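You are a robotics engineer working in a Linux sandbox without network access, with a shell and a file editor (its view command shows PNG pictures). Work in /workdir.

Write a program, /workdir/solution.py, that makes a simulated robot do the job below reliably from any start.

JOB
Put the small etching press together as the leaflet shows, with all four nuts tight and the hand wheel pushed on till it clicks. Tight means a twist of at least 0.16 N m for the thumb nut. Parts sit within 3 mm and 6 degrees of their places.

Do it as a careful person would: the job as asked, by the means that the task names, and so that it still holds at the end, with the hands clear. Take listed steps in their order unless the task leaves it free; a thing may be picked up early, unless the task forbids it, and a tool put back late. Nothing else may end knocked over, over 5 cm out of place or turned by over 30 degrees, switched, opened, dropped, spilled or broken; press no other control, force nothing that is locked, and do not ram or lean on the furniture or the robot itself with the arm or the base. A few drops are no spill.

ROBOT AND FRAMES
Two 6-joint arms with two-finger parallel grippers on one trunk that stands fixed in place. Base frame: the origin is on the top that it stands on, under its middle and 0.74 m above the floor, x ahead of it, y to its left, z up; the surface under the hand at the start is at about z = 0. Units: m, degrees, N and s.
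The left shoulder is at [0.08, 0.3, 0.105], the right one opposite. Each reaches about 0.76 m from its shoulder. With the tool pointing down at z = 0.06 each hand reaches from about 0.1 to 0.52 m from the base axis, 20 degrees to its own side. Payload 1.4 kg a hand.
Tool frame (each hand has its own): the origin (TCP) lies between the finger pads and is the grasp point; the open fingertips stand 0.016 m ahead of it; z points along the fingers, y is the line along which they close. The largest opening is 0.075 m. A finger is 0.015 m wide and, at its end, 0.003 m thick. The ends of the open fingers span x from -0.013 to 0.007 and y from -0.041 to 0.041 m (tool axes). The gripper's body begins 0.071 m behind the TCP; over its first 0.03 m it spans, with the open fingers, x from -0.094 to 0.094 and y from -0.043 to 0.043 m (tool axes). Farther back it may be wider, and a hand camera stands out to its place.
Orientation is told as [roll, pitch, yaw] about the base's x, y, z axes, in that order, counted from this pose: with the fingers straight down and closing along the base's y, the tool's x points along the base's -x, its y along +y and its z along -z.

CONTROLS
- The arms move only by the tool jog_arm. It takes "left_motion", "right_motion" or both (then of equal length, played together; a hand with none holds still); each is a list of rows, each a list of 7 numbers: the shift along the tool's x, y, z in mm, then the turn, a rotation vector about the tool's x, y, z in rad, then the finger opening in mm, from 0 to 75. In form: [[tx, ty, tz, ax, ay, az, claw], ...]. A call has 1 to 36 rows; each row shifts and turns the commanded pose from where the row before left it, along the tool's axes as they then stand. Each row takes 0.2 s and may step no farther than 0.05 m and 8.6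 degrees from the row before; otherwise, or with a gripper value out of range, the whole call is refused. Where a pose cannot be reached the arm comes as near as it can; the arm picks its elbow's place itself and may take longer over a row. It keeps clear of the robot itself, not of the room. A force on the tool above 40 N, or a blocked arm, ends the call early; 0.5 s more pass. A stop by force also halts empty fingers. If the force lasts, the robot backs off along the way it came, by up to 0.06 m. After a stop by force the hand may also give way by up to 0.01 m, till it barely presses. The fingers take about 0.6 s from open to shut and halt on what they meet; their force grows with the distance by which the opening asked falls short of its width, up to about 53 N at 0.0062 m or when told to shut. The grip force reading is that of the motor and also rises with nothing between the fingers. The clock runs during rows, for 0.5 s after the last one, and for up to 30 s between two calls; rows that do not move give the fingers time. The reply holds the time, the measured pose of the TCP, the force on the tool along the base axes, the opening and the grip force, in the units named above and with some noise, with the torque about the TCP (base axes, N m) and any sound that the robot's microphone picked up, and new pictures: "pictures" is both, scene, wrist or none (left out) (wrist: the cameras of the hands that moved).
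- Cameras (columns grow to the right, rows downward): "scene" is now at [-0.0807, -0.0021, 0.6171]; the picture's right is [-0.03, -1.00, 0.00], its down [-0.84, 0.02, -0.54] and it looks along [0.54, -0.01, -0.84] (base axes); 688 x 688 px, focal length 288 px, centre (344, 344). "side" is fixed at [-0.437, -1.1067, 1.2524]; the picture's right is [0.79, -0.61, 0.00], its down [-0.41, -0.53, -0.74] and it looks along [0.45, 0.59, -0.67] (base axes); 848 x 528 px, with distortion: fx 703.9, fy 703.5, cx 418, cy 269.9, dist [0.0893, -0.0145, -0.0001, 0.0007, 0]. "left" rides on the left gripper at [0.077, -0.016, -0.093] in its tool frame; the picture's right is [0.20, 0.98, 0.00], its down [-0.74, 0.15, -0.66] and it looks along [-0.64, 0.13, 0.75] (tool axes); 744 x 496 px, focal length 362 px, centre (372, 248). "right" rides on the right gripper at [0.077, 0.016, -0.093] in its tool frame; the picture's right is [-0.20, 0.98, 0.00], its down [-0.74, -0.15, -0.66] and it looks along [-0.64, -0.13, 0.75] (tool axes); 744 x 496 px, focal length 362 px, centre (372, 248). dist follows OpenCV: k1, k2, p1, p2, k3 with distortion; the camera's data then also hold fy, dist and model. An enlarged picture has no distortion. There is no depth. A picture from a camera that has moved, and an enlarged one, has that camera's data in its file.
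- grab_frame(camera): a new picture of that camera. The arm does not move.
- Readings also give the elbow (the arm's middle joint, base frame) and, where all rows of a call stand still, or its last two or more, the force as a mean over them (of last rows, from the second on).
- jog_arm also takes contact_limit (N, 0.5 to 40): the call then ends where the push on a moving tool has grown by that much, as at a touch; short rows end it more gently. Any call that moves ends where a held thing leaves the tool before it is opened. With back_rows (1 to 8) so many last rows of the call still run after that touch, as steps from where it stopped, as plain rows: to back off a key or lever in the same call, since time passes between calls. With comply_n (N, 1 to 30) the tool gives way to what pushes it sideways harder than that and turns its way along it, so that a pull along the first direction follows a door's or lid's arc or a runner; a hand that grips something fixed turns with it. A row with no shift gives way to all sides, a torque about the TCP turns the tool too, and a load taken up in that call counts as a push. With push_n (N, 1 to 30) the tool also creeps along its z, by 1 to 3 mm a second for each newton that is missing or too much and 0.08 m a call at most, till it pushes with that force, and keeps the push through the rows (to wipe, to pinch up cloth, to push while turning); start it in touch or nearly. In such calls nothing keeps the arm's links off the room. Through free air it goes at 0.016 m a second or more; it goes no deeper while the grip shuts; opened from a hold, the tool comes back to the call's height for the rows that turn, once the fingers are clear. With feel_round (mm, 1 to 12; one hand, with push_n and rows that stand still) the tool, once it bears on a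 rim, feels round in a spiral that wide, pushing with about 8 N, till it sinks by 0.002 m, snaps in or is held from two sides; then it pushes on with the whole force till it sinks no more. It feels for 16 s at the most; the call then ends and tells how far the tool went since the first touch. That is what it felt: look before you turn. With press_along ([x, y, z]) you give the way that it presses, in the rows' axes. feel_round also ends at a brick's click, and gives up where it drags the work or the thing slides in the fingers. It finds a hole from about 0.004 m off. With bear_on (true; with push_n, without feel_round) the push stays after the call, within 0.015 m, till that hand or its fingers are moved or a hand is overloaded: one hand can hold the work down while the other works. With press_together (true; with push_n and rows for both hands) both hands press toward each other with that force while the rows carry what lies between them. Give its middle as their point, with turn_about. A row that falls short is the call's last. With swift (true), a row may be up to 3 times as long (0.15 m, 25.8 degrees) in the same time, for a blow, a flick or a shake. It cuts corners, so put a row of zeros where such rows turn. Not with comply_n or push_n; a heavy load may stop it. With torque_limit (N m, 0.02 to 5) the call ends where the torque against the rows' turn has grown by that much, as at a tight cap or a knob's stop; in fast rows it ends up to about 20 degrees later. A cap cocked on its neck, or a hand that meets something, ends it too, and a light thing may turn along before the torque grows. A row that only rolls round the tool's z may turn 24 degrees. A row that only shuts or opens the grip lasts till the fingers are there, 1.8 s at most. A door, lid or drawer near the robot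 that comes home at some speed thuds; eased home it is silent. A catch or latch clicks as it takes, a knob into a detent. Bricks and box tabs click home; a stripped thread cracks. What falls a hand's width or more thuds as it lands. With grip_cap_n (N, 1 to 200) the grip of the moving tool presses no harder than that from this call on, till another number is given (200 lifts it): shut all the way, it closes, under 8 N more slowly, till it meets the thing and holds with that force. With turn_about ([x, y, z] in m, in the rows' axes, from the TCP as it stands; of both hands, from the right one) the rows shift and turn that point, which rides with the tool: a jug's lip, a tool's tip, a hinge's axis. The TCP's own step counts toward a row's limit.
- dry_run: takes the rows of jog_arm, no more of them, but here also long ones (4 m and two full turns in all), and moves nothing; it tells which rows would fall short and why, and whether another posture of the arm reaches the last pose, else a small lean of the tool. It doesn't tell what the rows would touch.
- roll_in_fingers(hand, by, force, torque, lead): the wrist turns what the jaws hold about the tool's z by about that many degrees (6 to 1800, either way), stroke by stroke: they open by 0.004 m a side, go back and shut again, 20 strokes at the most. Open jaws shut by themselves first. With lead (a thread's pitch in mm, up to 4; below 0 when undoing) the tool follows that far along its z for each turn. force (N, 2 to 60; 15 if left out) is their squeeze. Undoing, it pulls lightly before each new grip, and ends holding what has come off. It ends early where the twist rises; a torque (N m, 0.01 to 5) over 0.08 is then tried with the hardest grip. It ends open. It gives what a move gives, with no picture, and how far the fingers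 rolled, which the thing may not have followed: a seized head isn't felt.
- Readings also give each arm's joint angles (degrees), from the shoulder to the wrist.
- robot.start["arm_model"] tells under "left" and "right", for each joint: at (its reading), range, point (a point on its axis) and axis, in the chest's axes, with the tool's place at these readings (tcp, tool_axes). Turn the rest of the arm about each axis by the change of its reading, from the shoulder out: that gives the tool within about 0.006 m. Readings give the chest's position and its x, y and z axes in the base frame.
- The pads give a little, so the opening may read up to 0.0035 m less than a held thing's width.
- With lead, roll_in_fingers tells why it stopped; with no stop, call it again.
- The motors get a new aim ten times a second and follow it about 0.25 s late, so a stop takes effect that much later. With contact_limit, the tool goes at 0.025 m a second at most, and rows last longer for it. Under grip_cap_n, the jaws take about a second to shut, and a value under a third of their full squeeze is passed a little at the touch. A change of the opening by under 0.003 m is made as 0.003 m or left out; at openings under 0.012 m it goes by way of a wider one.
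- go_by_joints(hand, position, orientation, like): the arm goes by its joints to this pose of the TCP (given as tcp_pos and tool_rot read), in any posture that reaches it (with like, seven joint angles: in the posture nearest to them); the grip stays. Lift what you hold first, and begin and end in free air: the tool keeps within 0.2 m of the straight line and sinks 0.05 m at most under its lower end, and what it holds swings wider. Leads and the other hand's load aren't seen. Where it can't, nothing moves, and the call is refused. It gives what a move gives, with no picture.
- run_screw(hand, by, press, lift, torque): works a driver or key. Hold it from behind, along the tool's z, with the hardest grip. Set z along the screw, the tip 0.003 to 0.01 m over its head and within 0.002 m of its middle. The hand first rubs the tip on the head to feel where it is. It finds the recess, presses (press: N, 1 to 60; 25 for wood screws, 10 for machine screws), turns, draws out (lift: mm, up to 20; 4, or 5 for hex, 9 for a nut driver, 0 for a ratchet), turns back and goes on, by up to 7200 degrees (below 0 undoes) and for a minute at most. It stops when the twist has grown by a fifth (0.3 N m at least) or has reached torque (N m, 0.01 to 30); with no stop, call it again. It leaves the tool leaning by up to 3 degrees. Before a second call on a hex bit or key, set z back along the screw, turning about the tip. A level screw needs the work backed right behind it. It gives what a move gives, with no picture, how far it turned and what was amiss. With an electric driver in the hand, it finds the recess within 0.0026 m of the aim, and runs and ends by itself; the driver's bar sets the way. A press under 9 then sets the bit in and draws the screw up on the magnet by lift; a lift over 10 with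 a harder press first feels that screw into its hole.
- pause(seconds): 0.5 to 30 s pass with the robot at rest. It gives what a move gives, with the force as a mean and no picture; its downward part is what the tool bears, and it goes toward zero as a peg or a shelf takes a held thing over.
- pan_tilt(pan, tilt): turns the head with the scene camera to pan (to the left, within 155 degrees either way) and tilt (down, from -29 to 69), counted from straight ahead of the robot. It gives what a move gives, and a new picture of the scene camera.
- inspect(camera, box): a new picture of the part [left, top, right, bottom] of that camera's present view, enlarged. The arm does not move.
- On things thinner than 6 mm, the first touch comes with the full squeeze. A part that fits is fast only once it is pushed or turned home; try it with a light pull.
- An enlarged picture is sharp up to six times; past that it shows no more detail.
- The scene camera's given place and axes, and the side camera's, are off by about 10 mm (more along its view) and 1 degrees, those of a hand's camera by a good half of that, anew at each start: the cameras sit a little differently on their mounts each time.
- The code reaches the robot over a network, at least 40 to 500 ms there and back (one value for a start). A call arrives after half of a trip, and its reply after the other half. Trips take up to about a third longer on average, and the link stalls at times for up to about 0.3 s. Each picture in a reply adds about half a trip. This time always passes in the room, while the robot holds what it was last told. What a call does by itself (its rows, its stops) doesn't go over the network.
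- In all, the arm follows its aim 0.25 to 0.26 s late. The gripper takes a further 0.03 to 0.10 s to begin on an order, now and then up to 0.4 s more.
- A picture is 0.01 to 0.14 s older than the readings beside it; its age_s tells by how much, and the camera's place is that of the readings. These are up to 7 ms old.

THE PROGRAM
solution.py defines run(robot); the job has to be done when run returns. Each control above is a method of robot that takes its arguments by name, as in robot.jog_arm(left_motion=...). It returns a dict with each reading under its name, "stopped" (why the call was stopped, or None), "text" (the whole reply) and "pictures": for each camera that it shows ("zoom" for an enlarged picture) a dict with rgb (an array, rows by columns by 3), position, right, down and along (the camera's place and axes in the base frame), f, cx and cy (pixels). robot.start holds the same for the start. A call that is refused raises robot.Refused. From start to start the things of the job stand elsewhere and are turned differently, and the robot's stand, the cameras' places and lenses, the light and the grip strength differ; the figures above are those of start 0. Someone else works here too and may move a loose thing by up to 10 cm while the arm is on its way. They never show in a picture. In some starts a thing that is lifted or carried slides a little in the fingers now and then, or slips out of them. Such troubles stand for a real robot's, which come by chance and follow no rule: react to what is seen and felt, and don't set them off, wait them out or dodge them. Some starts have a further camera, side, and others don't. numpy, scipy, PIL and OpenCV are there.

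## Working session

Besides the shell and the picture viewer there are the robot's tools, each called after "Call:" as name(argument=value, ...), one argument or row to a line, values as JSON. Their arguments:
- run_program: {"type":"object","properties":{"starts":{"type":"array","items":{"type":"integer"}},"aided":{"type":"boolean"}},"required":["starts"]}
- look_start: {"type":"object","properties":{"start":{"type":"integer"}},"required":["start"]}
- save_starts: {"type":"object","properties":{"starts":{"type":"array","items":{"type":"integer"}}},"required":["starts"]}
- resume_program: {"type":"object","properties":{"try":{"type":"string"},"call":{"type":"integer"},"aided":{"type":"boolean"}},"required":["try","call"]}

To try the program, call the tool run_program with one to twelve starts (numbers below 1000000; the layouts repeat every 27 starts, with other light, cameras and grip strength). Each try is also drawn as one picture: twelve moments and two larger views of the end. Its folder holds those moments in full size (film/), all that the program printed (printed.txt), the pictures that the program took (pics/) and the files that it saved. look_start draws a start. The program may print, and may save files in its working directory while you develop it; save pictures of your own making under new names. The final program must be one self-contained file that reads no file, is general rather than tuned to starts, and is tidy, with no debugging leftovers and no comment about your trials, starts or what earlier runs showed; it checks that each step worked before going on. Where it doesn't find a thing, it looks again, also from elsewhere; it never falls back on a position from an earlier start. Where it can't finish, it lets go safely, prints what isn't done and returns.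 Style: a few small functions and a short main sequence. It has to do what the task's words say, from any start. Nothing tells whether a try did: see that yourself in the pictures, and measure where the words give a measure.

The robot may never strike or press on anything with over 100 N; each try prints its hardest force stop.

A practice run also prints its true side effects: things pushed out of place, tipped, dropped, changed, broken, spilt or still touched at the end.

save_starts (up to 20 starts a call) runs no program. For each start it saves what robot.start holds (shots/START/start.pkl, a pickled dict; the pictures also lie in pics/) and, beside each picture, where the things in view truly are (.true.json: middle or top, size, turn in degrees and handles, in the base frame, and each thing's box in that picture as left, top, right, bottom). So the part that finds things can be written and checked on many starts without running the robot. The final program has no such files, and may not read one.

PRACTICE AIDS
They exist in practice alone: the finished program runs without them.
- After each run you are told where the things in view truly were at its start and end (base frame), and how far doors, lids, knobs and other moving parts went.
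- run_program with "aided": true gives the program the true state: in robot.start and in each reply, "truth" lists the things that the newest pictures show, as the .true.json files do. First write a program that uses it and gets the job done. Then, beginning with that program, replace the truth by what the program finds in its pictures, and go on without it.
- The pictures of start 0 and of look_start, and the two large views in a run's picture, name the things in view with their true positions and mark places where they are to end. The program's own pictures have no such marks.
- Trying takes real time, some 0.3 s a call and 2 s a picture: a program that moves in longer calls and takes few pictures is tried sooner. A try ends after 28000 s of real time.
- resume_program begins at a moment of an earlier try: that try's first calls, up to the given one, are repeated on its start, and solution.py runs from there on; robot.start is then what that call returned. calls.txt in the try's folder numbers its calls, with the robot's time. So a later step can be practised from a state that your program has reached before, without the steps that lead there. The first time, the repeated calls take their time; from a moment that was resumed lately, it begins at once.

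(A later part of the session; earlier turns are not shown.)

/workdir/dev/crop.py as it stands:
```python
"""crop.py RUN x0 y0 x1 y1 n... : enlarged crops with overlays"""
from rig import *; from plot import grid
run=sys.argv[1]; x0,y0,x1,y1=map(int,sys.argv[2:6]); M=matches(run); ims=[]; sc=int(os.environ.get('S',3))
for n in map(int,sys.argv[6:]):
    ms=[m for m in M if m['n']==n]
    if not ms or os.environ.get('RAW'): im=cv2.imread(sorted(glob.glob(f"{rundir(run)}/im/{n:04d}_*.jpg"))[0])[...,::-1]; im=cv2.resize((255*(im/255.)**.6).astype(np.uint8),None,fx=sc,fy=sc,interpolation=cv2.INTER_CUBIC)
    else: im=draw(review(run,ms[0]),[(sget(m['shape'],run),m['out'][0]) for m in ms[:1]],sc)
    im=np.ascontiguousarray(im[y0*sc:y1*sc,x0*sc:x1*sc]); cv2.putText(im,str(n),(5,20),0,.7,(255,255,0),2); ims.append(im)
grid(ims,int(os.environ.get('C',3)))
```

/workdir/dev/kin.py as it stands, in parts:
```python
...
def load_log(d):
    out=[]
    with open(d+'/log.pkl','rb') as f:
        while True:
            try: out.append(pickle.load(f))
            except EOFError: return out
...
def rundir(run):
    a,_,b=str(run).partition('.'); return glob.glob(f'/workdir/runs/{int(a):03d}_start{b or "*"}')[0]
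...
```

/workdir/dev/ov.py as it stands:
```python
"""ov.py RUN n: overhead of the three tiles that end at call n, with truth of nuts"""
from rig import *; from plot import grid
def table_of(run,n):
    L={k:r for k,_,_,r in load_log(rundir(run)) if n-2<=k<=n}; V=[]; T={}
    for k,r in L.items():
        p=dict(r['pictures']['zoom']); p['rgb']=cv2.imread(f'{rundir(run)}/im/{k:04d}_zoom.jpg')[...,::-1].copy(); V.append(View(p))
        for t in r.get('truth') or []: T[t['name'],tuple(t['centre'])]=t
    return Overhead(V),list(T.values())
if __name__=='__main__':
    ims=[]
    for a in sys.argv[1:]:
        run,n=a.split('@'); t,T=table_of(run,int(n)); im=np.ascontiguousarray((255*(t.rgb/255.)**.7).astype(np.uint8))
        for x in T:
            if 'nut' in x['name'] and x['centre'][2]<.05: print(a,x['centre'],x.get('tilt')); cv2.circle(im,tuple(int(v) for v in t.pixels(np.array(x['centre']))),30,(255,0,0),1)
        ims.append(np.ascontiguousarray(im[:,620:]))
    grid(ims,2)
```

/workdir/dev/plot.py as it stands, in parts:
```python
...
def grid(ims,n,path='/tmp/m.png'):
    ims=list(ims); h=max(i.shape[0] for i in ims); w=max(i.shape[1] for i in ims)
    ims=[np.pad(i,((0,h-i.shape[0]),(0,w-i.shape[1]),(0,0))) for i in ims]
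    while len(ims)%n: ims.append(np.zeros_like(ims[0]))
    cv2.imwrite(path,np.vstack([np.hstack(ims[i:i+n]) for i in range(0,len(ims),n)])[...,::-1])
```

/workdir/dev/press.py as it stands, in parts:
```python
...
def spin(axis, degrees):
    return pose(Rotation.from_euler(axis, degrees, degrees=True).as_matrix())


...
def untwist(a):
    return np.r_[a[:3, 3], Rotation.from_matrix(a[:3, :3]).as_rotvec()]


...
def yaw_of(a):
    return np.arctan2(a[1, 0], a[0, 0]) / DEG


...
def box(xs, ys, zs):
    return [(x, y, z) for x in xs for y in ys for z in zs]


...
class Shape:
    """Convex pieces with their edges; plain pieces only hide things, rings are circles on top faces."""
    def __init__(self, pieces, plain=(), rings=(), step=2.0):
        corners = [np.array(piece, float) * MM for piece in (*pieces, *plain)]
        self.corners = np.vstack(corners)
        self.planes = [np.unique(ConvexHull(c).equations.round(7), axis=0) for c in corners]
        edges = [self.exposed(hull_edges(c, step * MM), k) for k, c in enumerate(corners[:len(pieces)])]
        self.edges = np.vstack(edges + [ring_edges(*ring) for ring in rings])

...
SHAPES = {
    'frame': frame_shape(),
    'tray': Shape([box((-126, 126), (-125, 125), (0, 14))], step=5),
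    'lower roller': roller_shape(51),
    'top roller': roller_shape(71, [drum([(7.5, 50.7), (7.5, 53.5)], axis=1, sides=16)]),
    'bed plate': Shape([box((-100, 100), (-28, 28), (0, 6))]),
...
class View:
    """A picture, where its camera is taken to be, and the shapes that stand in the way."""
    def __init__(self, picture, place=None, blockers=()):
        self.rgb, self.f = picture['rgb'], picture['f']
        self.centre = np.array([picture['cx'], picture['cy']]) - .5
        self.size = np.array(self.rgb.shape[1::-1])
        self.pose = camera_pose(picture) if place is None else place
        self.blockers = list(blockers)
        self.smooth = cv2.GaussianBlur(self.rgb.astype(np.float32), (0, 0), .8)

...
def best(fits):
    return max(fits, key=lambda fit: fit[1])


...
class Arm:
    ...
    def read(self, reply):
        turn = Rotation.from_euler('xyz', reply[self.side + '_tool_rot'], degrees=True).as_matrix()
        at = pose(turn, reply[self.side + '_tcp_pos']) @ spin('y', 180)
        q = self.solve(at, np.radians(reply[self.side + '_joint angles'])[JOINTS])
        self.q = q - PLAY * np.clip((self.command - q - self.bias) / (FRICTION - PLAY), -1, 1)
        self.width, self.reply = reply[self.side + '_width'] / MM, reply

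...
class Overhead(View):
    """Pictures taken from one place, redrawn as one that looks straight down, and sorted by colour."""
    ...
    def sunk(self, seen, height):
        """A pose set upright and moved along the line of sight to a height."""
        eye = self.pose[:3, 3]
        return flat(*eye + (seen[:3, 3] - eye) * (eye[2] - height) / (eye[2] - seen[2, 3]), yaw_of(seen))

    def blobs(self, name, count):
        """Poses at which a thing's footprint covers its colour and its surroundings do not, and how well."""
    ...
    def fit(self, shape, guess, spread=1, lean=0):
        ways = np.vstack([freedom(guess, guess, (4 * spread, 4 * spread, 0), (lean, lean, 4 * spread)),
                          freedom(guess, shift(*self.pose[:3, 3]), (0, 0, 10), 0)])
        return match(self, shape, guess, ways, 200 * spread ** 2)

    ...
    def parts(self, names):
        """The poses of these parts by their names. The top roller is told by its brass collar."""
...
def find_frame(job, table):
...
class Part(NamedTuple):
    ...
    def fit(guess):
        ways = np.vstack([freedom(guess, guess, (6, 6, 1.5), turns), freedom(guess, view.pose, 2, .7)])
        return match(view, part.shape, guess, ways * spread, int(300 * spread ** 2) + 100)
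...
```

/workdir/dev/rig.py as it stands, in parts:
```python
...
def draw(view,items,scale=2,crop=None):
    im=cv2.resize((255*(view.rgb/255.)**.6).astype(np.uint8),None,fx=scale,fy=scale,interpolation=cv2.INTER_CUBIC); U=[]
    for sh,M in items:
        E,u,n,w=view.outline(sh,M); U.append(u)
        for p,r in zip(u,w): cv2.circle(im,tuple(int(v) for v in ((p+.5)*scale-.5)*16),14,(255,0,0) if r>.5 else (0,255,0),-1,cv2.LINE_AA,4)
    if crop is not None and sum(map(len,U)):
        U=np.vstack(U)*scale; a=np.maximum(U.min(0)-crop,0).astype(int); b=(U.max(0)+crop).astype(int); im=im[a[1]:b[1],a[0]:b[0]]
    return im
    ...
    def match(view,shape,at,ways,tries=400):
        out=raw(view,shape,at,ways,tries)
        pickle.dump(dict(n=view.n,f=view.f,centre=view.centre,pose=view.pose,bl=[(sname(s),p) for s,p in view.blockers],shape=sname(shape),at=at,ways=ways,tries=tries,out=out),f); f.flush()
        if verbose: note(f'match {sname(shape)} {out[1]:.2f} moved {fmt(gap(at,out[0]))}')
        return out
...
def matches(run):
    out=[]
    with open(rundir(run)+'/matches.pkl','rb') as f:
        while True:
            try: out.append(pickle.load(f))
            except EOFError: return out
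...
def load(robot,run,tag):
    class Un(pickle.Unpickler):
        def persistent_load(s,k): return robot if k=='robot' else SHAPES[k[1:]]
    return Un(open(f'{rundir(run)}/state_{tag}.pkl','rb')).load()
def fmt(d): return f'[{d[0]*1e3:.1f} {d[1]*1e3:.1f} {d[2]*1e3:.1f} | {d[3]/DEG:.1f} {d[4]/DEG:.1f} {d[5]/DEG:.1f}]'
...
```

View /tmp/m.png

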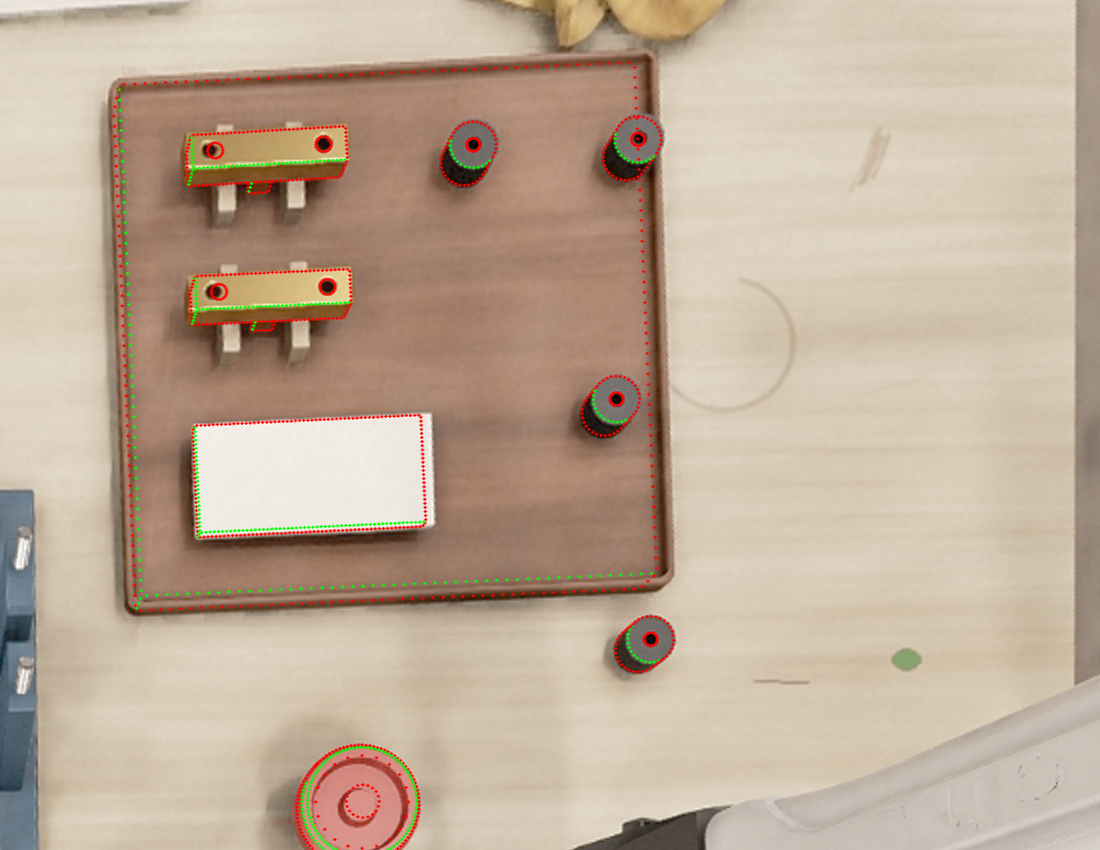

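```bash
cd /workdir/dev; python3 - <<'E'
import json,glob
S=set()
for f in glob.glob('/workdir/shots/*/pics/*scene*.true.json'):
    d=json.load(open(f)); d=d if isinstance(d,list) else d.get('things',d)
    for t in d:
        if 'tray' in t['name']: S.add((t['name'],str(t.get('size'))))
print(S)
E
cat > tr1.py <<'E'
from ov import *
import re
for run in sys.argv[1:]:
    try: n=int([l for l in open(rundir(run)+'/notes.txt') if 'SURVEY' in l][0].split()[0])
    except Exception: n=[k for k,nm,_,_ in load_log(rundir(run)) if nm=='inspect'][2]
    t,T=table_of(run,n); out=[]
    job=type('J',(),dict(frame=None,drift=np.eye(4),built=SHAPES['frame'],frame_moved=lambda s,to:None))(); find_frame(job,t)
    trays=[(s,sc) for s,sc in (t.fit(SHAPES['tray'],g,2) for g,_ in t.blobs('tray',3)) if sc>.5]; tt=t.trays()
    tray=min(tt,key=lambda a:a[1,3]); f=t.parts(['thumb nut']*4+['hand wheel','felt','bearing bar','bearing bar'])
    TT=[x for x in T if x['name']=='fittings tray']
    if not TT: continue
    for x in T:
        if x['name']=='thumb nut' and norm(np.array(x['centre'])-TT[0]['centre'],np.inf)<.15:
            rel=np.array(x['centre'][:2])-TT[0]['centre'][:2]; R=spin('z',(yaw_of(tray)-TT[0]['yaw']+45)%90-45)[:2,:2]
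            d=min((R.T@(at[:2,3]-tray[:2,3])-rel for at in f['thumb nut']),key=norm); out.append((d*1e3).round().tolist())
    print(run,[(round(s[2,3]*1e3),round(sc,2)) for s,sc in trays],out)
E
python3 tr1.py 28.2 28.5 28.6 28.7 28.8 28.9 30.59 30.63 30.64 30.65 30.66 30.67 32.81 32.82 32.84 32.85 34.41 34.42 34.43 34.46
```

```text
{('roller tray', '[0.255, 0.25, 0.013]'), ('fittings tray', '[0.255, 0.25, 0.016]')}
28.2 [(-4, np.float64(0.98)), (-4, np.float64(0.91))] [[1.0, 1.0], [4.0, -2.0]]
28.5 [(-22, np.float64(0.78)), (-20, np.float64(0.85))] [[4.0, 0.0]]
28.6 [(-17, np.float64(0.99)), (0, np.float64(0.66))] []
28.7 [(-7, np.float64(0.84)), (8, np.float64(0.78))] [[8.0, -6.0], [10.0, -9.0], [12.0, -9.0]]
28.8 [(-17, np.float64(0.8)), (-24, np.float64(0.79))] [[5.0, -0.0], [2.0, 0.0]]
28.9 [(-8, np.float64(0.84)), (-3, np.float64(0.94))] [[4.0, -7.0], [3.0, -7.0]]
30.59 [(-5, np.float64(0.94)), (-3, np.float64(0.97))] [[3.0, -2.0]]
30.63 [(-3, np.float64(0.7)), (2, np.float64(0.84))] [[8.0, -9.0], [7.0, -10.0]]
30.67 [(-13, np.float64(0.96)), (-11, np.float64(0.88))] [[5.0, -9.0], [4.0, -7.0]]
32.81 [(0, np.float64(0.72)), (2, np.float64(0.81))] [[7.0, -3.0], [4.0, 3.0]]
32.82 [(-5, np.float64(0.67)), (8, np.float64(0.84))] [[7.0, -9.0], [7.0, -8.0]]
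32.84 [(-11, np.float64(0.73)), (-13, np.float64(0.86))] [[3.0, 4.0], [4.0, 2.0], [6.0, -3.0]]
32.85 [(-1, np.float64(0.77)), (2, np.float64(0.81))] [[8.0, -13.0], [8.0, -12.0]]
34.46 [(-15, np.float64(0.77)), (-12, np.float64(0.82))] [[6.0, -6.0], [2.0, -3.0]]
```

```bash
cd /workdir/dev; cat > tr2.py <<'E'
from ov import *
D=[]
for run in sys.argv[1:]:
    n=int([l for l in open(rundir(run)+'/notes.txt') if 'SURVEY' in l][0].split()[0])
    t,T=table_of(run,n)
    job=type('J',(),dict(frame=None,drift=np.eye(4),built=SHAPES['frame'],frame_moved=lambda s,to:None))(); find_frame(job,t)
    G=[g for g,_ in t.blobs('tray',3)]; f=t.parts(['thumb nut']*4+['hand wheel','felt','bearing bar','bearing bar'])
    pickle.dump((t.rgb,t.f,t.centre,t.pose,G,f,T),open(f'/tmp/tr_{run}.pkl','wb'))
E
python3 tr2.py 28.2 28.5 28.6 28.7 28.8 28.9 30.59 30.63 30.67 32.81 32.82 32.84 32.85 34.46 37.20 37.21 37.22 37.23 37.24 37.25; RAW=1 S=2 C=2 python3 crop.py 37.23 100 0 700 400 746 749
```

```text
(no output)
```

View /tmp/m.png

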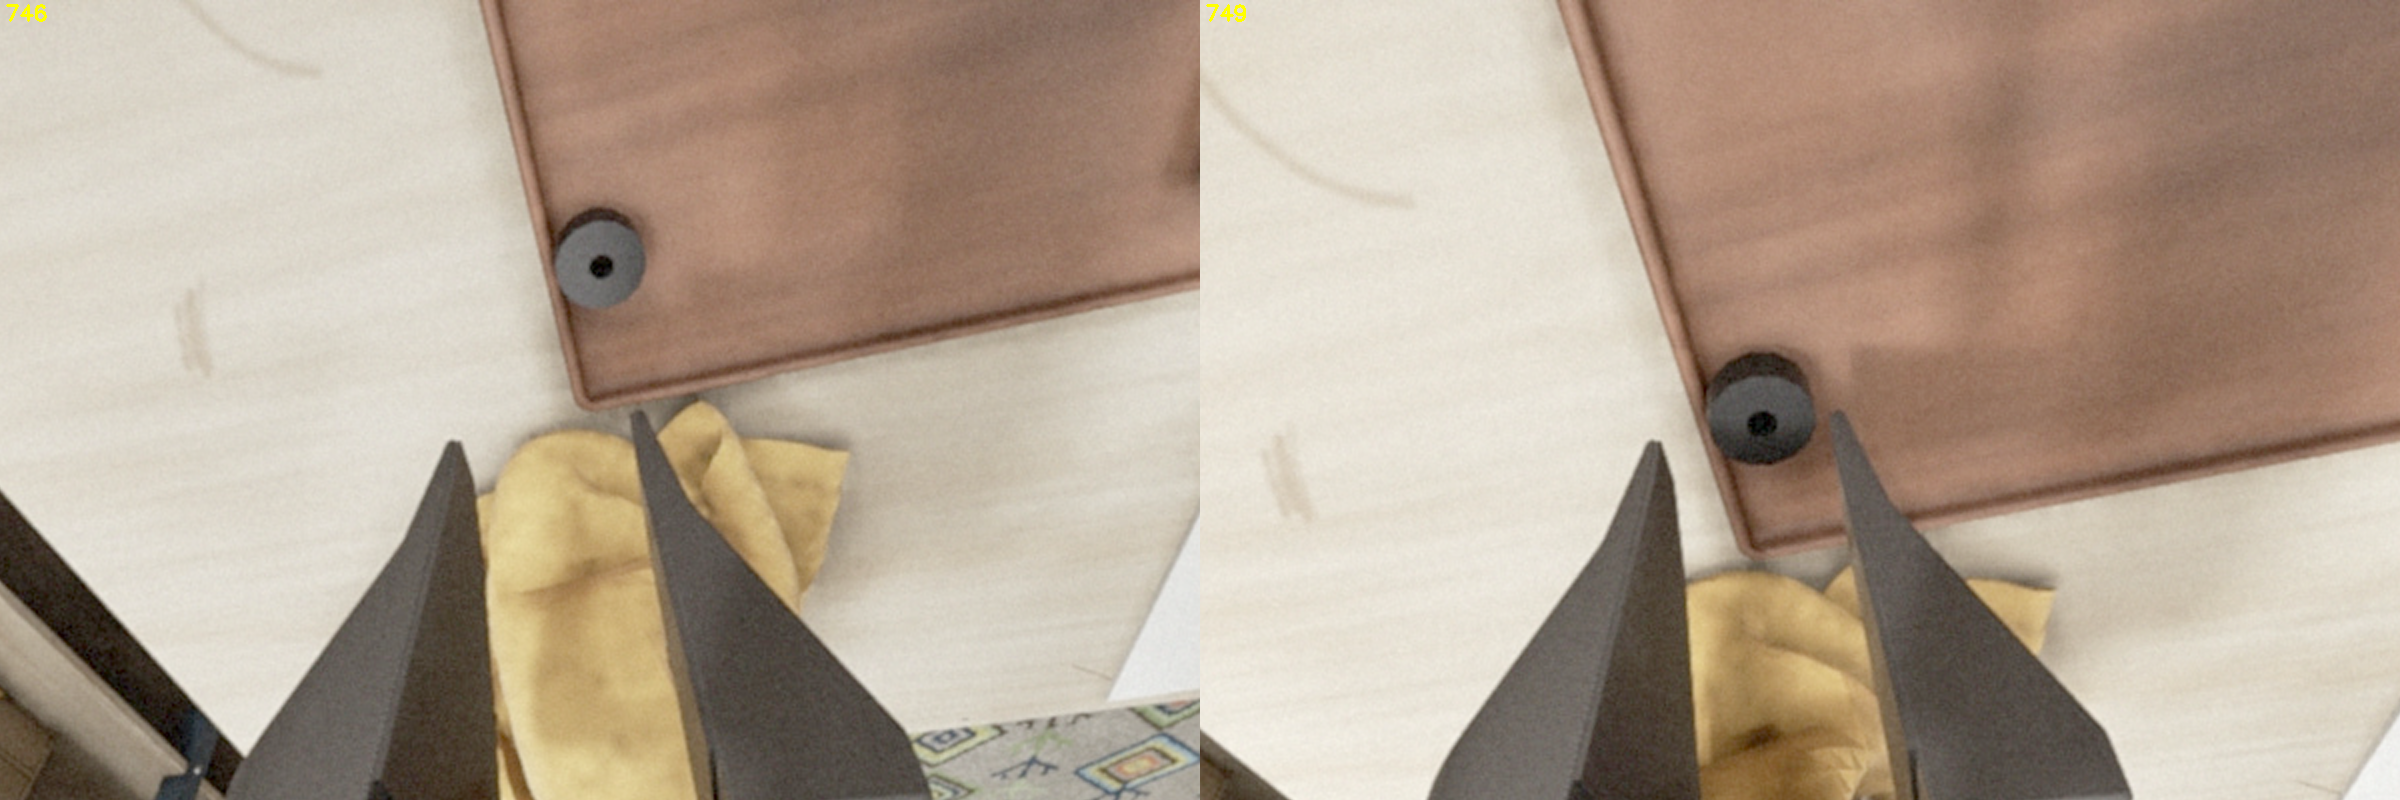

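```bash
cd /workdir/dev; cat > tr3.py <<'E'
from rig import *
import glob
def hollow(h=15,w=3,a=126.3,floor=5):
    ps=[box((-a,a),(-a,a),(0,floor))]
    for s in(1,-1): ps+=[box((s*a,s*(a-w)),(-a,a),(floor,h)),box((w-a,a-w),(s*a,s*(a-w)),(floor,h))]
    return Shape(ps,step=5)
V={'old':SHAPES['tray'],'box':Shape([box((-126.3,126.3),(-126.3,126.3),(0,15))],step=5),'hol':hollow(),'box129':Shape([box((-129,129),(-129,129),(0,15))],step=5),'hol129':hollow(a=129),'hol128':hollow(a=127.5,w=4)}
E={k:[] for k in V}
for fn in sorted(glob.glob('/tmp/tr_*.pkl')):
    rgb,f,c,p,G,found,T=pickle.load(open(fn,'rb')); t=Overhead.__new__(Overhead); View.__init__(t,dict(rgb=rgb,f=f,cx=c[0]+.5,cy=c[1]+.5),p)
    if '37.23' in fn: T=[dict(name='fittings tray',centre=[.365,-.23,.008],yaw=-90)]+[dict(name='thumb nut',centre=x) for x in([.441,-.342,.012],[.442,-.267,.012],[.322,-.329,.012],[.217,-.353,.007])]
    TT=[x for x in T if x['name']=='fittings tray']; line=fn[8:13]
    for k,sh in V.items():
        fits=[(s,sc) for s,sc in(t.fit(sh,g,2) for g in G) if sc>.4 and s[1,3]<0]
        if not fits: line+=f' {k} none'; continue
        s,sc=best(fits); tray=t.sunk(s,0); scale=p[2,3]/(p[2,3]-s[2,3]); line+=f' | {k} z{s[2,3]*1e3:.0f} {sc:.2f}'
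        for x in T if TT else []:
            if x['name']=='thumb nut' and norm(np.array(x['centre'])-TT[0]['centre'],np.inf)<.16:
                rel=np.array(x['centre'][:2])-TT[0]['centre'][:2]; R=spin('z',(yaw_of(tray)-TT[0]['yaw']+45)%90-45)[:2,:2]
                d=min((R.T@(at[:2,3]-tray[:2,3])/scale-rel for at in found['thumb nut']),key=norm); E[k].append(d*1e3)
                if '37.23' in fn: print(k,(d*1e3).round())
    print(line)
for k,e in E.items(): e=np.array(e); print(k,len(e),e.mean(0).round(1),e.std(0).round(1),np.abs(e).max(0).round(1))
E
python3 tr3.py
```

```text
28.2. | old z-4 0.98 | box z-10 0.83 | hol z-3 0.77 | box129 z-16 0.72 | hol129 z-6 0.74 | hol128 z-7 0.84
28.5. | old z-22 0.78 | box z-18 0.82 | hol z-20 0.75 | box129 z-31 0.82 | hol129 z-31 0.74 | hol128 z-22 0.75
28.6. | old z-0 0.66 | box z-10 0.82 | hol z-2 0.71 | box129 z-23 0.77 | hol129 z-14 0.67 | hol128 z-15 0.79
28.7. | old z-7 0.84 | box z-8 0.78 | hol z8 0.82 | box129 z-21 0.80 | hol129 z-4 0.81 | hol128 z3 0.81
28.8. | old z-24 0.79 | box z-32 0.67 | hol z-25 0.65 | box129 z-45 0.56 | hol129 z-32 0.59 | hol128 z-25 0.65
28.9. | old z-8 0.84 | box z-2 0.62 | hol z-2 0.77 | box129 z-14 0.82 | hol129 z-5 0.71 | hol128 z-6 0.81
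30.59 | old z-5 0.94 | box z-6 0.80 | hol z1 0.70 | box129 z-14 0.81 | hol129 z-6 0.71 | hol128 z-8 0.80
30.63 | old z-3 0.70 | box z-3 0.80 | hol z-3 0.73 | box129 z-16 0.81 | hol129 z-18 0.65 | hol128 z-9 0.75
30.67 | old z-11 0.88 | box z-14 0.79 | hol z-7 0.48 | box129 z-19 0.68 | hol129 z-9 0.66 | hol128 z-1 0.67
32.81 | old z-0 0.72 | box z-6 0.75 | hol z-6 0.79 | box129 z-19 0.76 | hol129 z-19 0.79 | hol128 z-12 0.64
32.82 | old z-5 0.67 | box z1 0.82 | hol z-5 0.62 | box129 z-17 0.64 | hol129 z-6 0.65 | hol128 z-4 0.57
32.84 | old z-11 0.73 | box z-14 0.78 | hol z-12 0.67 | box129 z-27 0.78 | hol129 z-26 0.82 | hol128 z-15 0.66
32.85 | old z2 0.81 | box z-2 0.73 | hol z-2 0.76 | box129 z-14 0.70 | hol129 z-13 0.68 | hol128 z-7 0.74
34.46 | old z-15 0.77 | box z-19 0.63 | hol z-10 0.66 | box129 z-25 0.68 | hol129 z-24 0.70 | hol128 z-1 0.60
37.20 | old z-28 0.76 | box z-33 0.80 | hol z-34 0.76 | box129 z-37 0.70 | hol129 z-28 0.71 | hol128 z-30 0.72
37.21 | old z1 0.65 | box z-10 0.77 | hol z-2 0.66 | box129 z-20 0.72 | hol129 z-14 0.64 | hol128 z-14 0.75
37.22 | old z3 0.79 | box z1 0.78 | hol z6 0.75 | box129 z-9 0.80 | hol129 z-5 0.75 | hol128 z-2 0.70
old [ 9. -5.]
old [ 9. -2.]
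old [ 6. -4.]
old [ 0. -2.]
box [ 10. -10.]
box [10. -6.]
box [ 4. -8.]
box [-3. -5.]
hol [ 8. -9.]
hol [ 9. -7.]
hol [ 5. -7.]
hol [-0. -3.]
box129 [  9. -12.]
box129 [10. -7.]
box129 [ 2. -9.]
box129 [-7. -5.]
hol129 [ 10. -12.]
hol129 [10. -7.]
hol129 [ 4. -8.]
hol129 [-4. -5.]
hol128 [ 12. -11.]
hol128 [11. -7.]
hol128 [  7. -10.]
hol128 [ 0. -8.]
37.23 | old z17 0.79 | box z7 0.83 | hol z18 0.81 | box129 z-2 0.88 | hol129 z6 0.78 | hol128 z9 0.73
37.24 | old z18 0.86 | box z15 0.82 | hol z18 0.67 | box129 z13 0.72 | hol129 z13 0.76 | hol128 z20 0.74
37.25 | old z-22 0.73 | box z-18 0.75 | hol z-23 0.70 | box129 z-31 0.77 | hol129 z-28 0.67 | hol128 z-24 0.70
old 33 [ 5.7 -5.1] [2.7 4.1] [12.4 12.4]
box 33 [ 5.6 -5. ] [3.1 3.5] [10.  13.3]
hol 33 [ 6.5 -5.9] [2.5 3.2] [12.8 12.5]
box129 33 [ 5.8 -8.5] [4.3 3.6] [11.1 15.4]
hol129 33 [ 6.6 -6.7] [3.4 3.2] [11.  14.4]
hol128 33 [ 6.4 -5.9] [3.7 2.9] [12.3 14.2]
```

```bash
cd /workdir/dev; cat > tr4.py <<'E'
from rig import *; from plot import grid
exec(open('tr3.py').read().split('E={')[0].split('import glob')[1])
ims=[]
for run in sys.argv[2:]:
    rgb,f,c,p,G,found,T=pickle.load(open(f'/tmp/tr_{run}.pkl','rb')); t=Overhead.__new__(Overhead); View.__init__(t,dict(rgb=rgb,f=f,cx=c[0]+.5,cy=c[1]+.5),p)
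    sh=V[sys.argv[1]]; s,sc=best([(s,sc) for s,sc in(t.fit(sh,g,2) for g in G) if sc>.4 and s[1,3]<0]); print(fmt(untwist(s)),sc,p[:3,3])
    ims.append(np.ascontiguousarray(draw(t,[(sh,s)],3,50)))
grid(ims,2)
E
python3 tr4.py hol 37.23 32.85
```

```text
[355.1 -235.5 18.4 | 0.0 0.0 91.0] 0.8126951092611863 [-0.0818  0.0001  0.6195]
[352.8 -334.5 -1.7 | 0.0 0.0 0.4] 0.7574511819116138 [-0.0818  0.0001  0.6195]
```

View /tmp/m.png

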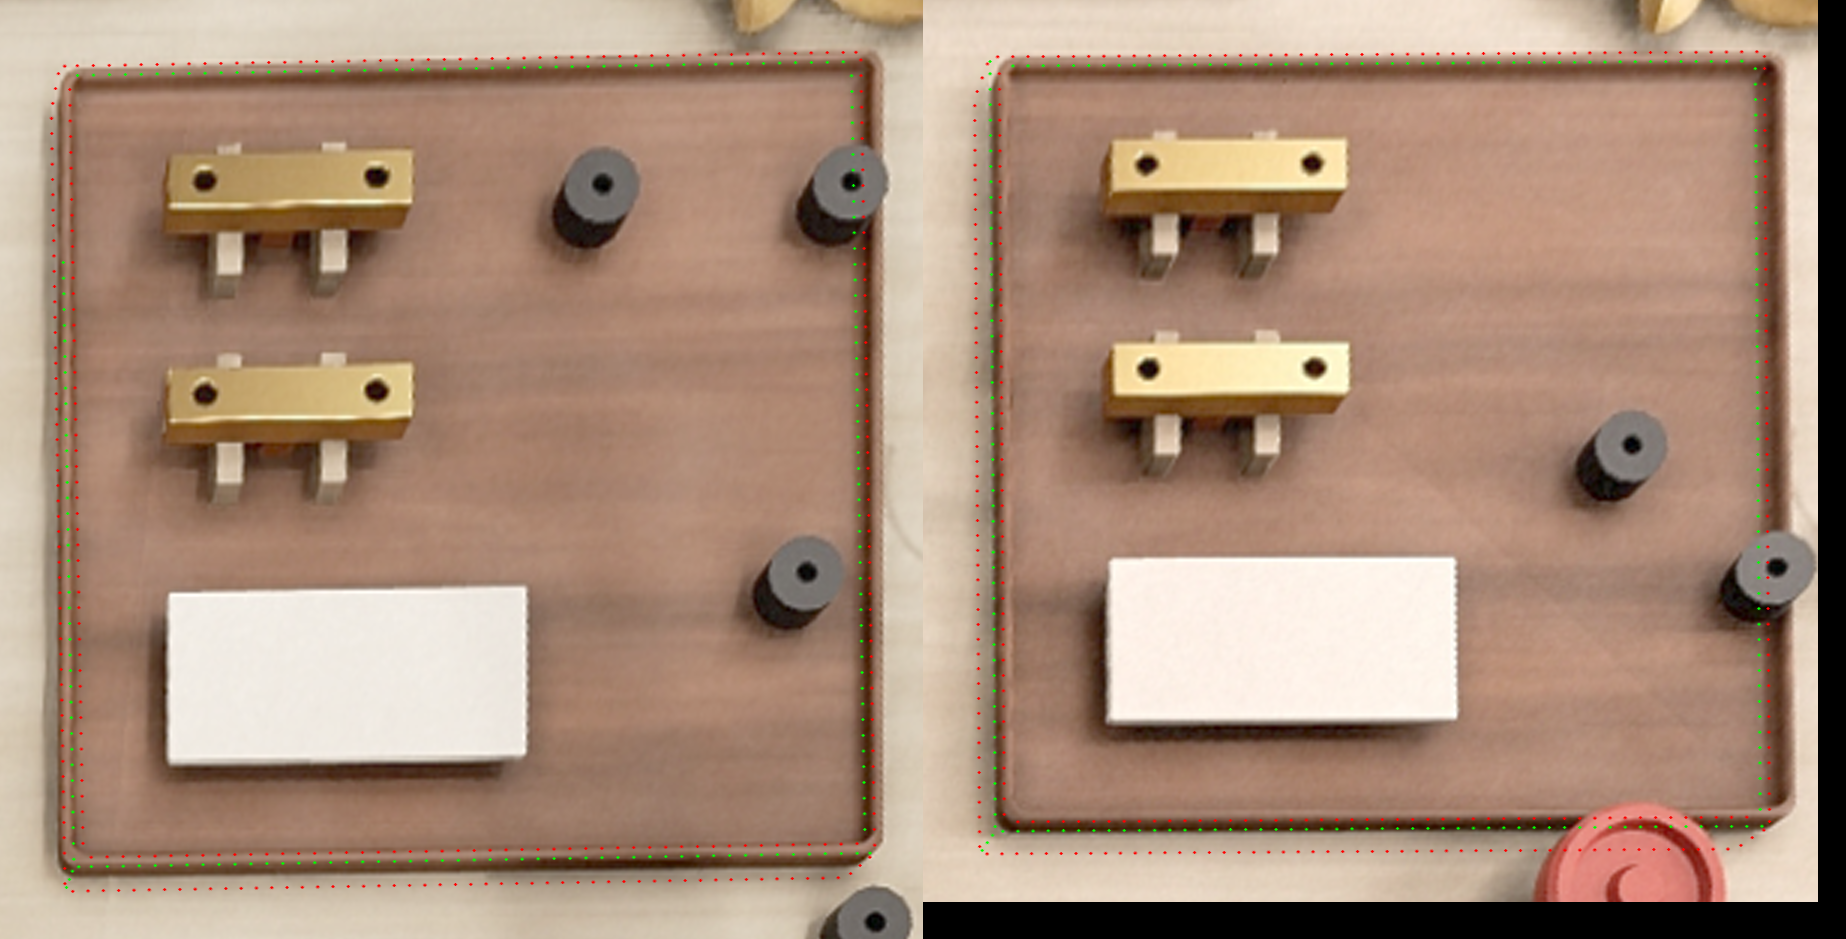

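```bash
cd /workdir/dev; python3 - <<'E'
s=open('tr3.py').read()
import re
s=re.sub(r"V=\{.*\n","B=lambda a,h,z=0:Shape([box((-a,a),(-a,a),(z,h))],step=5)\nV={'box8':B(126.3,8),'box10':B(126.3,10),'top10':B(126.3,10,6),'hol9':hollow(h=9),'hol11':hollow(h=11),'hol10b':hollow(h=10,w=4,floor=4)}\n",s,1)
open('tr3.py','w').write(s)
E
python3 tr3.py | grep -v '\]$' | cut -c1-150;  python3 tr3.py | tail -6
```

```text
28.2. | box8 z3 0.96 | box10 z-1 0.94 | top10 z6 0.80 | hol9 z2 0.91 | hol11 z-0 0.75 | hol10b z-1 0.78
28.5. | box8 z-17 0.80 | box10 z-19 0.81 | top10 z-13 0.79 | hol9 z-11 0.71 | hol11 z-14 0.75 | hol10b z-10 0.70
28.6. | box8 z-5 0.77 | box10 z3 0.93 | top10 z-2 0.78 | hol9 z5 0.79 | hol11 z3 0.79 | hol10b z3 0.87
28.7. | box8 z-1 0.67 | box10 z-8 0.90 | top10 z4 0.50 | hol9 z5 0.79 | hol11 z3 0.67 | hol10b z5 0.73
28.8. | box8 z-18 0.73 | box10 z-22 0.76 | top10 z-15 0.75 | hol9 z-19 0.67 | hol11 z-21 0.70 | hol10b z-25 0.73
28.9. | box8 z-6 0.80 | box10 z-10 0.84 | top10 z7 0.76 | hol9 z3 0.75 | hol11 z0 0.75 | hol10b z-0 0.70
30.59 | box8 z2 0.93 | box10 z-1 0.96 | top10 z5 0.86 | hol9 z1 0.90 | hol11 z-1 0.76 | hol10b z4 0.79
30.63 | box8 z-6 0.72 | box10 z-10 0.71 | top10 z2 0.73 | hol9 z-7 0.72 | hol11 z2 0.72 | hol10b z3 0.75
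30.67 | box8 z2 0.81 | box10 z-2 0.75 | top10 z5 0.75 | hol9 z7 0.64 | hol11 z5 0.64 | hol10b z-1 0.64
32.81 | box8 z-8 0.75 | box10 z-12 0.74 | top10 z-4 0.82 | hol9 z-4 0.74 | hol11 z-1 0.79 | hol10b z-7 0.71
32.82 | box8 z-1 0.85 | box10 z-5 0.86 | top10 z-1 0.83 | hol9 z15 0.62 | hol11 z14 0.67 | hol10b z3 0.71
32.84 | box8 z-13 0.82 | box10 z-5 0.83 | top10 z-3 0.70 | hol9 z-3 0.68 | hol11 z-8 0.80 | hol10b z-4 0.77
32.85 | box8 z-5 0.87 | box10 z-8 0.87 | top10 z-1 0.66 | hol9 z-4 0.70 | hol11 z4 0.58 | hol10b z-2 0.61
34.46 | box8 z-3 0.90 | box10 z-7 0.80 | top10 z-0 0.81 | hol9 z-5 0.65 | hol11 z-6 0.73 | hol10b z-9 0.79
37.20 | box8 z-27 0.96 | box10 z-29 0.91 | top10 z-20 0.83 | hol9 z-28 0.86 | hol11 z-30 0.82 | hol10b z-27 0.82
37.21 | box8 z6 0.71 | box10 z4 0.73 | top10 z-1 0.83 | hol9 z5 0.73 | hol11 z3 0.75 | hol10b z4 0.75
37.22 | box8 z7 0.88 | box10 z3 0.89 | top10 z3 0.84 | hol9 z8 0.78 | hol11 z11 0.82 | hol10b z8 0.74
37.23 | box8 z14 0.73 | box10 z12 0.71 | top10 z15 0.81 | hol9 z30 0.80 | hol11 z22 0.74 | hol10b z21 0.76
37.24 | box8 z24 0.80 | box10 z15 0.74 | top10 z23 0.87 | hol9 z25 0.82 | hol11 z31 0.79 | hol10b z24 0.76
37.25 | box8 z-10 0.82 | box10 z-11 0.80 | top10 z-13 0.79 | hol9 z-9 0.70 | hol11 z-11 0.69 | hol10b z-15 0.70
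box8 33 [-0.1 -2.2] [2.4 3.3] [5.2 9.3]
box10 33 [ 1.9 -3.6] [2.5 3.8] [8.3 9.9]
top10 33 [ 3.1 -2.8] [3.  3.8] [11.5 10.4]
hol9 33 [ 1.8 -1.7] [1.8 3.5] [5.4 8.2]
hol11 33 [ 3.1 -2.1] [1.9 3.4] [5.4 8.8]
hol10b 33 [ 3.4 -3.3] [2.5 3.8] [ 7.4 11.2]<stdin>:3: DeprecationWarning: 'count' is passed as positional argument
```

```bash
cd /workdir/dev; cat > ws.py <<'E'
from rig import *
import re,collections
W=collections.defaultdict(list); S=collections.defaultdict(list); N=collections.defaultdict(list)
for run in sys.argv[1:]:
    d=rundir(run); L={n:(name,kw,r) for n,name,kw,r in load_log(d)}; lines=open(d+'/notes.txt').read().split('\n'); cnt=0
    for l in lines:
        m=re.match(r'(\d+) GRASP ([a-z ]+) \[',l)
        if m:
            n=int(m[1])+1; side='left' if 'left_motion' in L[n][1] else 'right'; W[m[2]].append((round(L[n][2][side+'_width']*1e3,1),run,n)); cnt=0
        m=re.match(r'(\d+) LOW ([a-z ]+) \[',l)
        if m: cnt+=1
        m=re.match(r'(\d+) SEAT ([a-z ]+) \[',l)
        if m: N[m[2]].append(cnt)
    per=collections.defaultdict(list)
    for m in matches(run):
        if m['tries']==200 and len(m['ways'])==6 and L[m['n']][0]=='grab_frame' and m['shape'] in SHAPES: S[m['shape']].append((round(m['out'][1],2),run,m['n']))
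for k,v in W.items(): v.sort(); print(k,len(v),[x[0] for x in v[:3]],v[len(v)//2][0],v[-3:])
for k,v in S.items(): v=[x for x in v if not(x[1]=='37.23' and x[2]>750)]; v.sort(); print(k,len(v),np.quantile([x[0] for x in v],[0,.01,.05,.2,.5]),[(float(a),b,c) for a,b,c in v[:3]])
for k,v in N.items(): print(k,np.bincount(v))
E
python3 ws.py 28.2 28.6 28.7 28.8 28.9 30.59 30.63 30.64 30.65 30.66 30.67 32.81 32.82 32.84 32.85 32.87 32.88 34.41 34.42 34.43 34.46 37.20 37.21 37.22 37.23 37.24 37.25
```

```text
lower roller 29 [27.0, 27.1, 27.1] 27.2 [(27.3, '37.23', 129), (27.3, '37.25', 153), (27.4, '30.66', 148)]
bed plate 32 [55.0, 55.0, 55.1] 55.3 [(55.5, '30.66', 191), (55.5, '37.22', 163), (55.6, '32.84', 205)]
felt 30 [51.3, 51.3, 51.4] 51.5 [(51.7, '32.85', 158), (51.7, '34.41', 205), (51.7, '37.24', 218)]
top roller 30 [26.9, 27.0, 27.0] 27.2 [(27.3, '37.25', 288), (27.4, '32.84', 507), (27.4, '34.46', 368)]
bearing bar 58 [15.1, 15.1, 15.1] 15.3 [(15.5, '28.9', 288), (15.5, '34.46', 435), (15.5, '34.46', 471)]
thumb nut 117 [20.1, 20.1, 20.2] 21.1 [(22.1, '34.42', 706), (22.1, '34.42', 871), (24.2, '37.23', 754)]
hand wheel 50 [54.0, 54.0, 54.1] 54.6 [(55.1, '32.82', 851), (55.1, '32.85', 916), (55.2, '37.25', 1051)]
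lower roller 204 [0.36 0.39 0.44 0.76 0.8 ] [(0.36, '37.21', 132), (0.36, '37.22', 141), (0.39, '28.6', 117)]
bed plate 290 [0.85 0.86 0.89 0.92 0.94] [(0.85, '30.66', 202), (0.86, '30.66', 221), (0.86, '32.88', 197)]
felt 270 [0.9  0.93 0.95 0.98 0.99] [(0.9, '32.84', 452), (0.92, '30.67', 187), (0.93, '30.67', 192)]
top roller 205 [0.61  0.62  0.652 0.72  0.79 ] [(0.61, '30.67', 220), (0.61, '32.88', 339), (0.62, '34.42', 209)]
bearing bar 535 [0.72 0.74 0.79 0.85 0.91] [(0.72, '34.43', 567), (0.73, '30.63', 316), (0.73, '30.63', 321)]
thumb nut 4280 [0.   0.   0.13 0.22 0.33] [(0.0, '30.66', 663), (0.0, '30.66', 663), (0.0, '30.66', 663)]
hand wheel 765 [0.11 0.14 0.22 0.34 0.8 ] [(0.11, '32.87', 624), (0.12, '32.87', 483), (0.13, '32.87', 436)]
lower roller [ 1 26]
bed plate [ 1 19  3  4  1]
felt [ 0 22  4  0  1]
top roller [ 0 26  0  1]
bearing bar [ 1 44  4  3  0  0  0  0  0  0  0  0  0  0  0  0  0  1]
thumb nut [ 1 96  4  1]
hand wheel [ 0 18  2  1  0  0  0  0  0  0  1  1]
```

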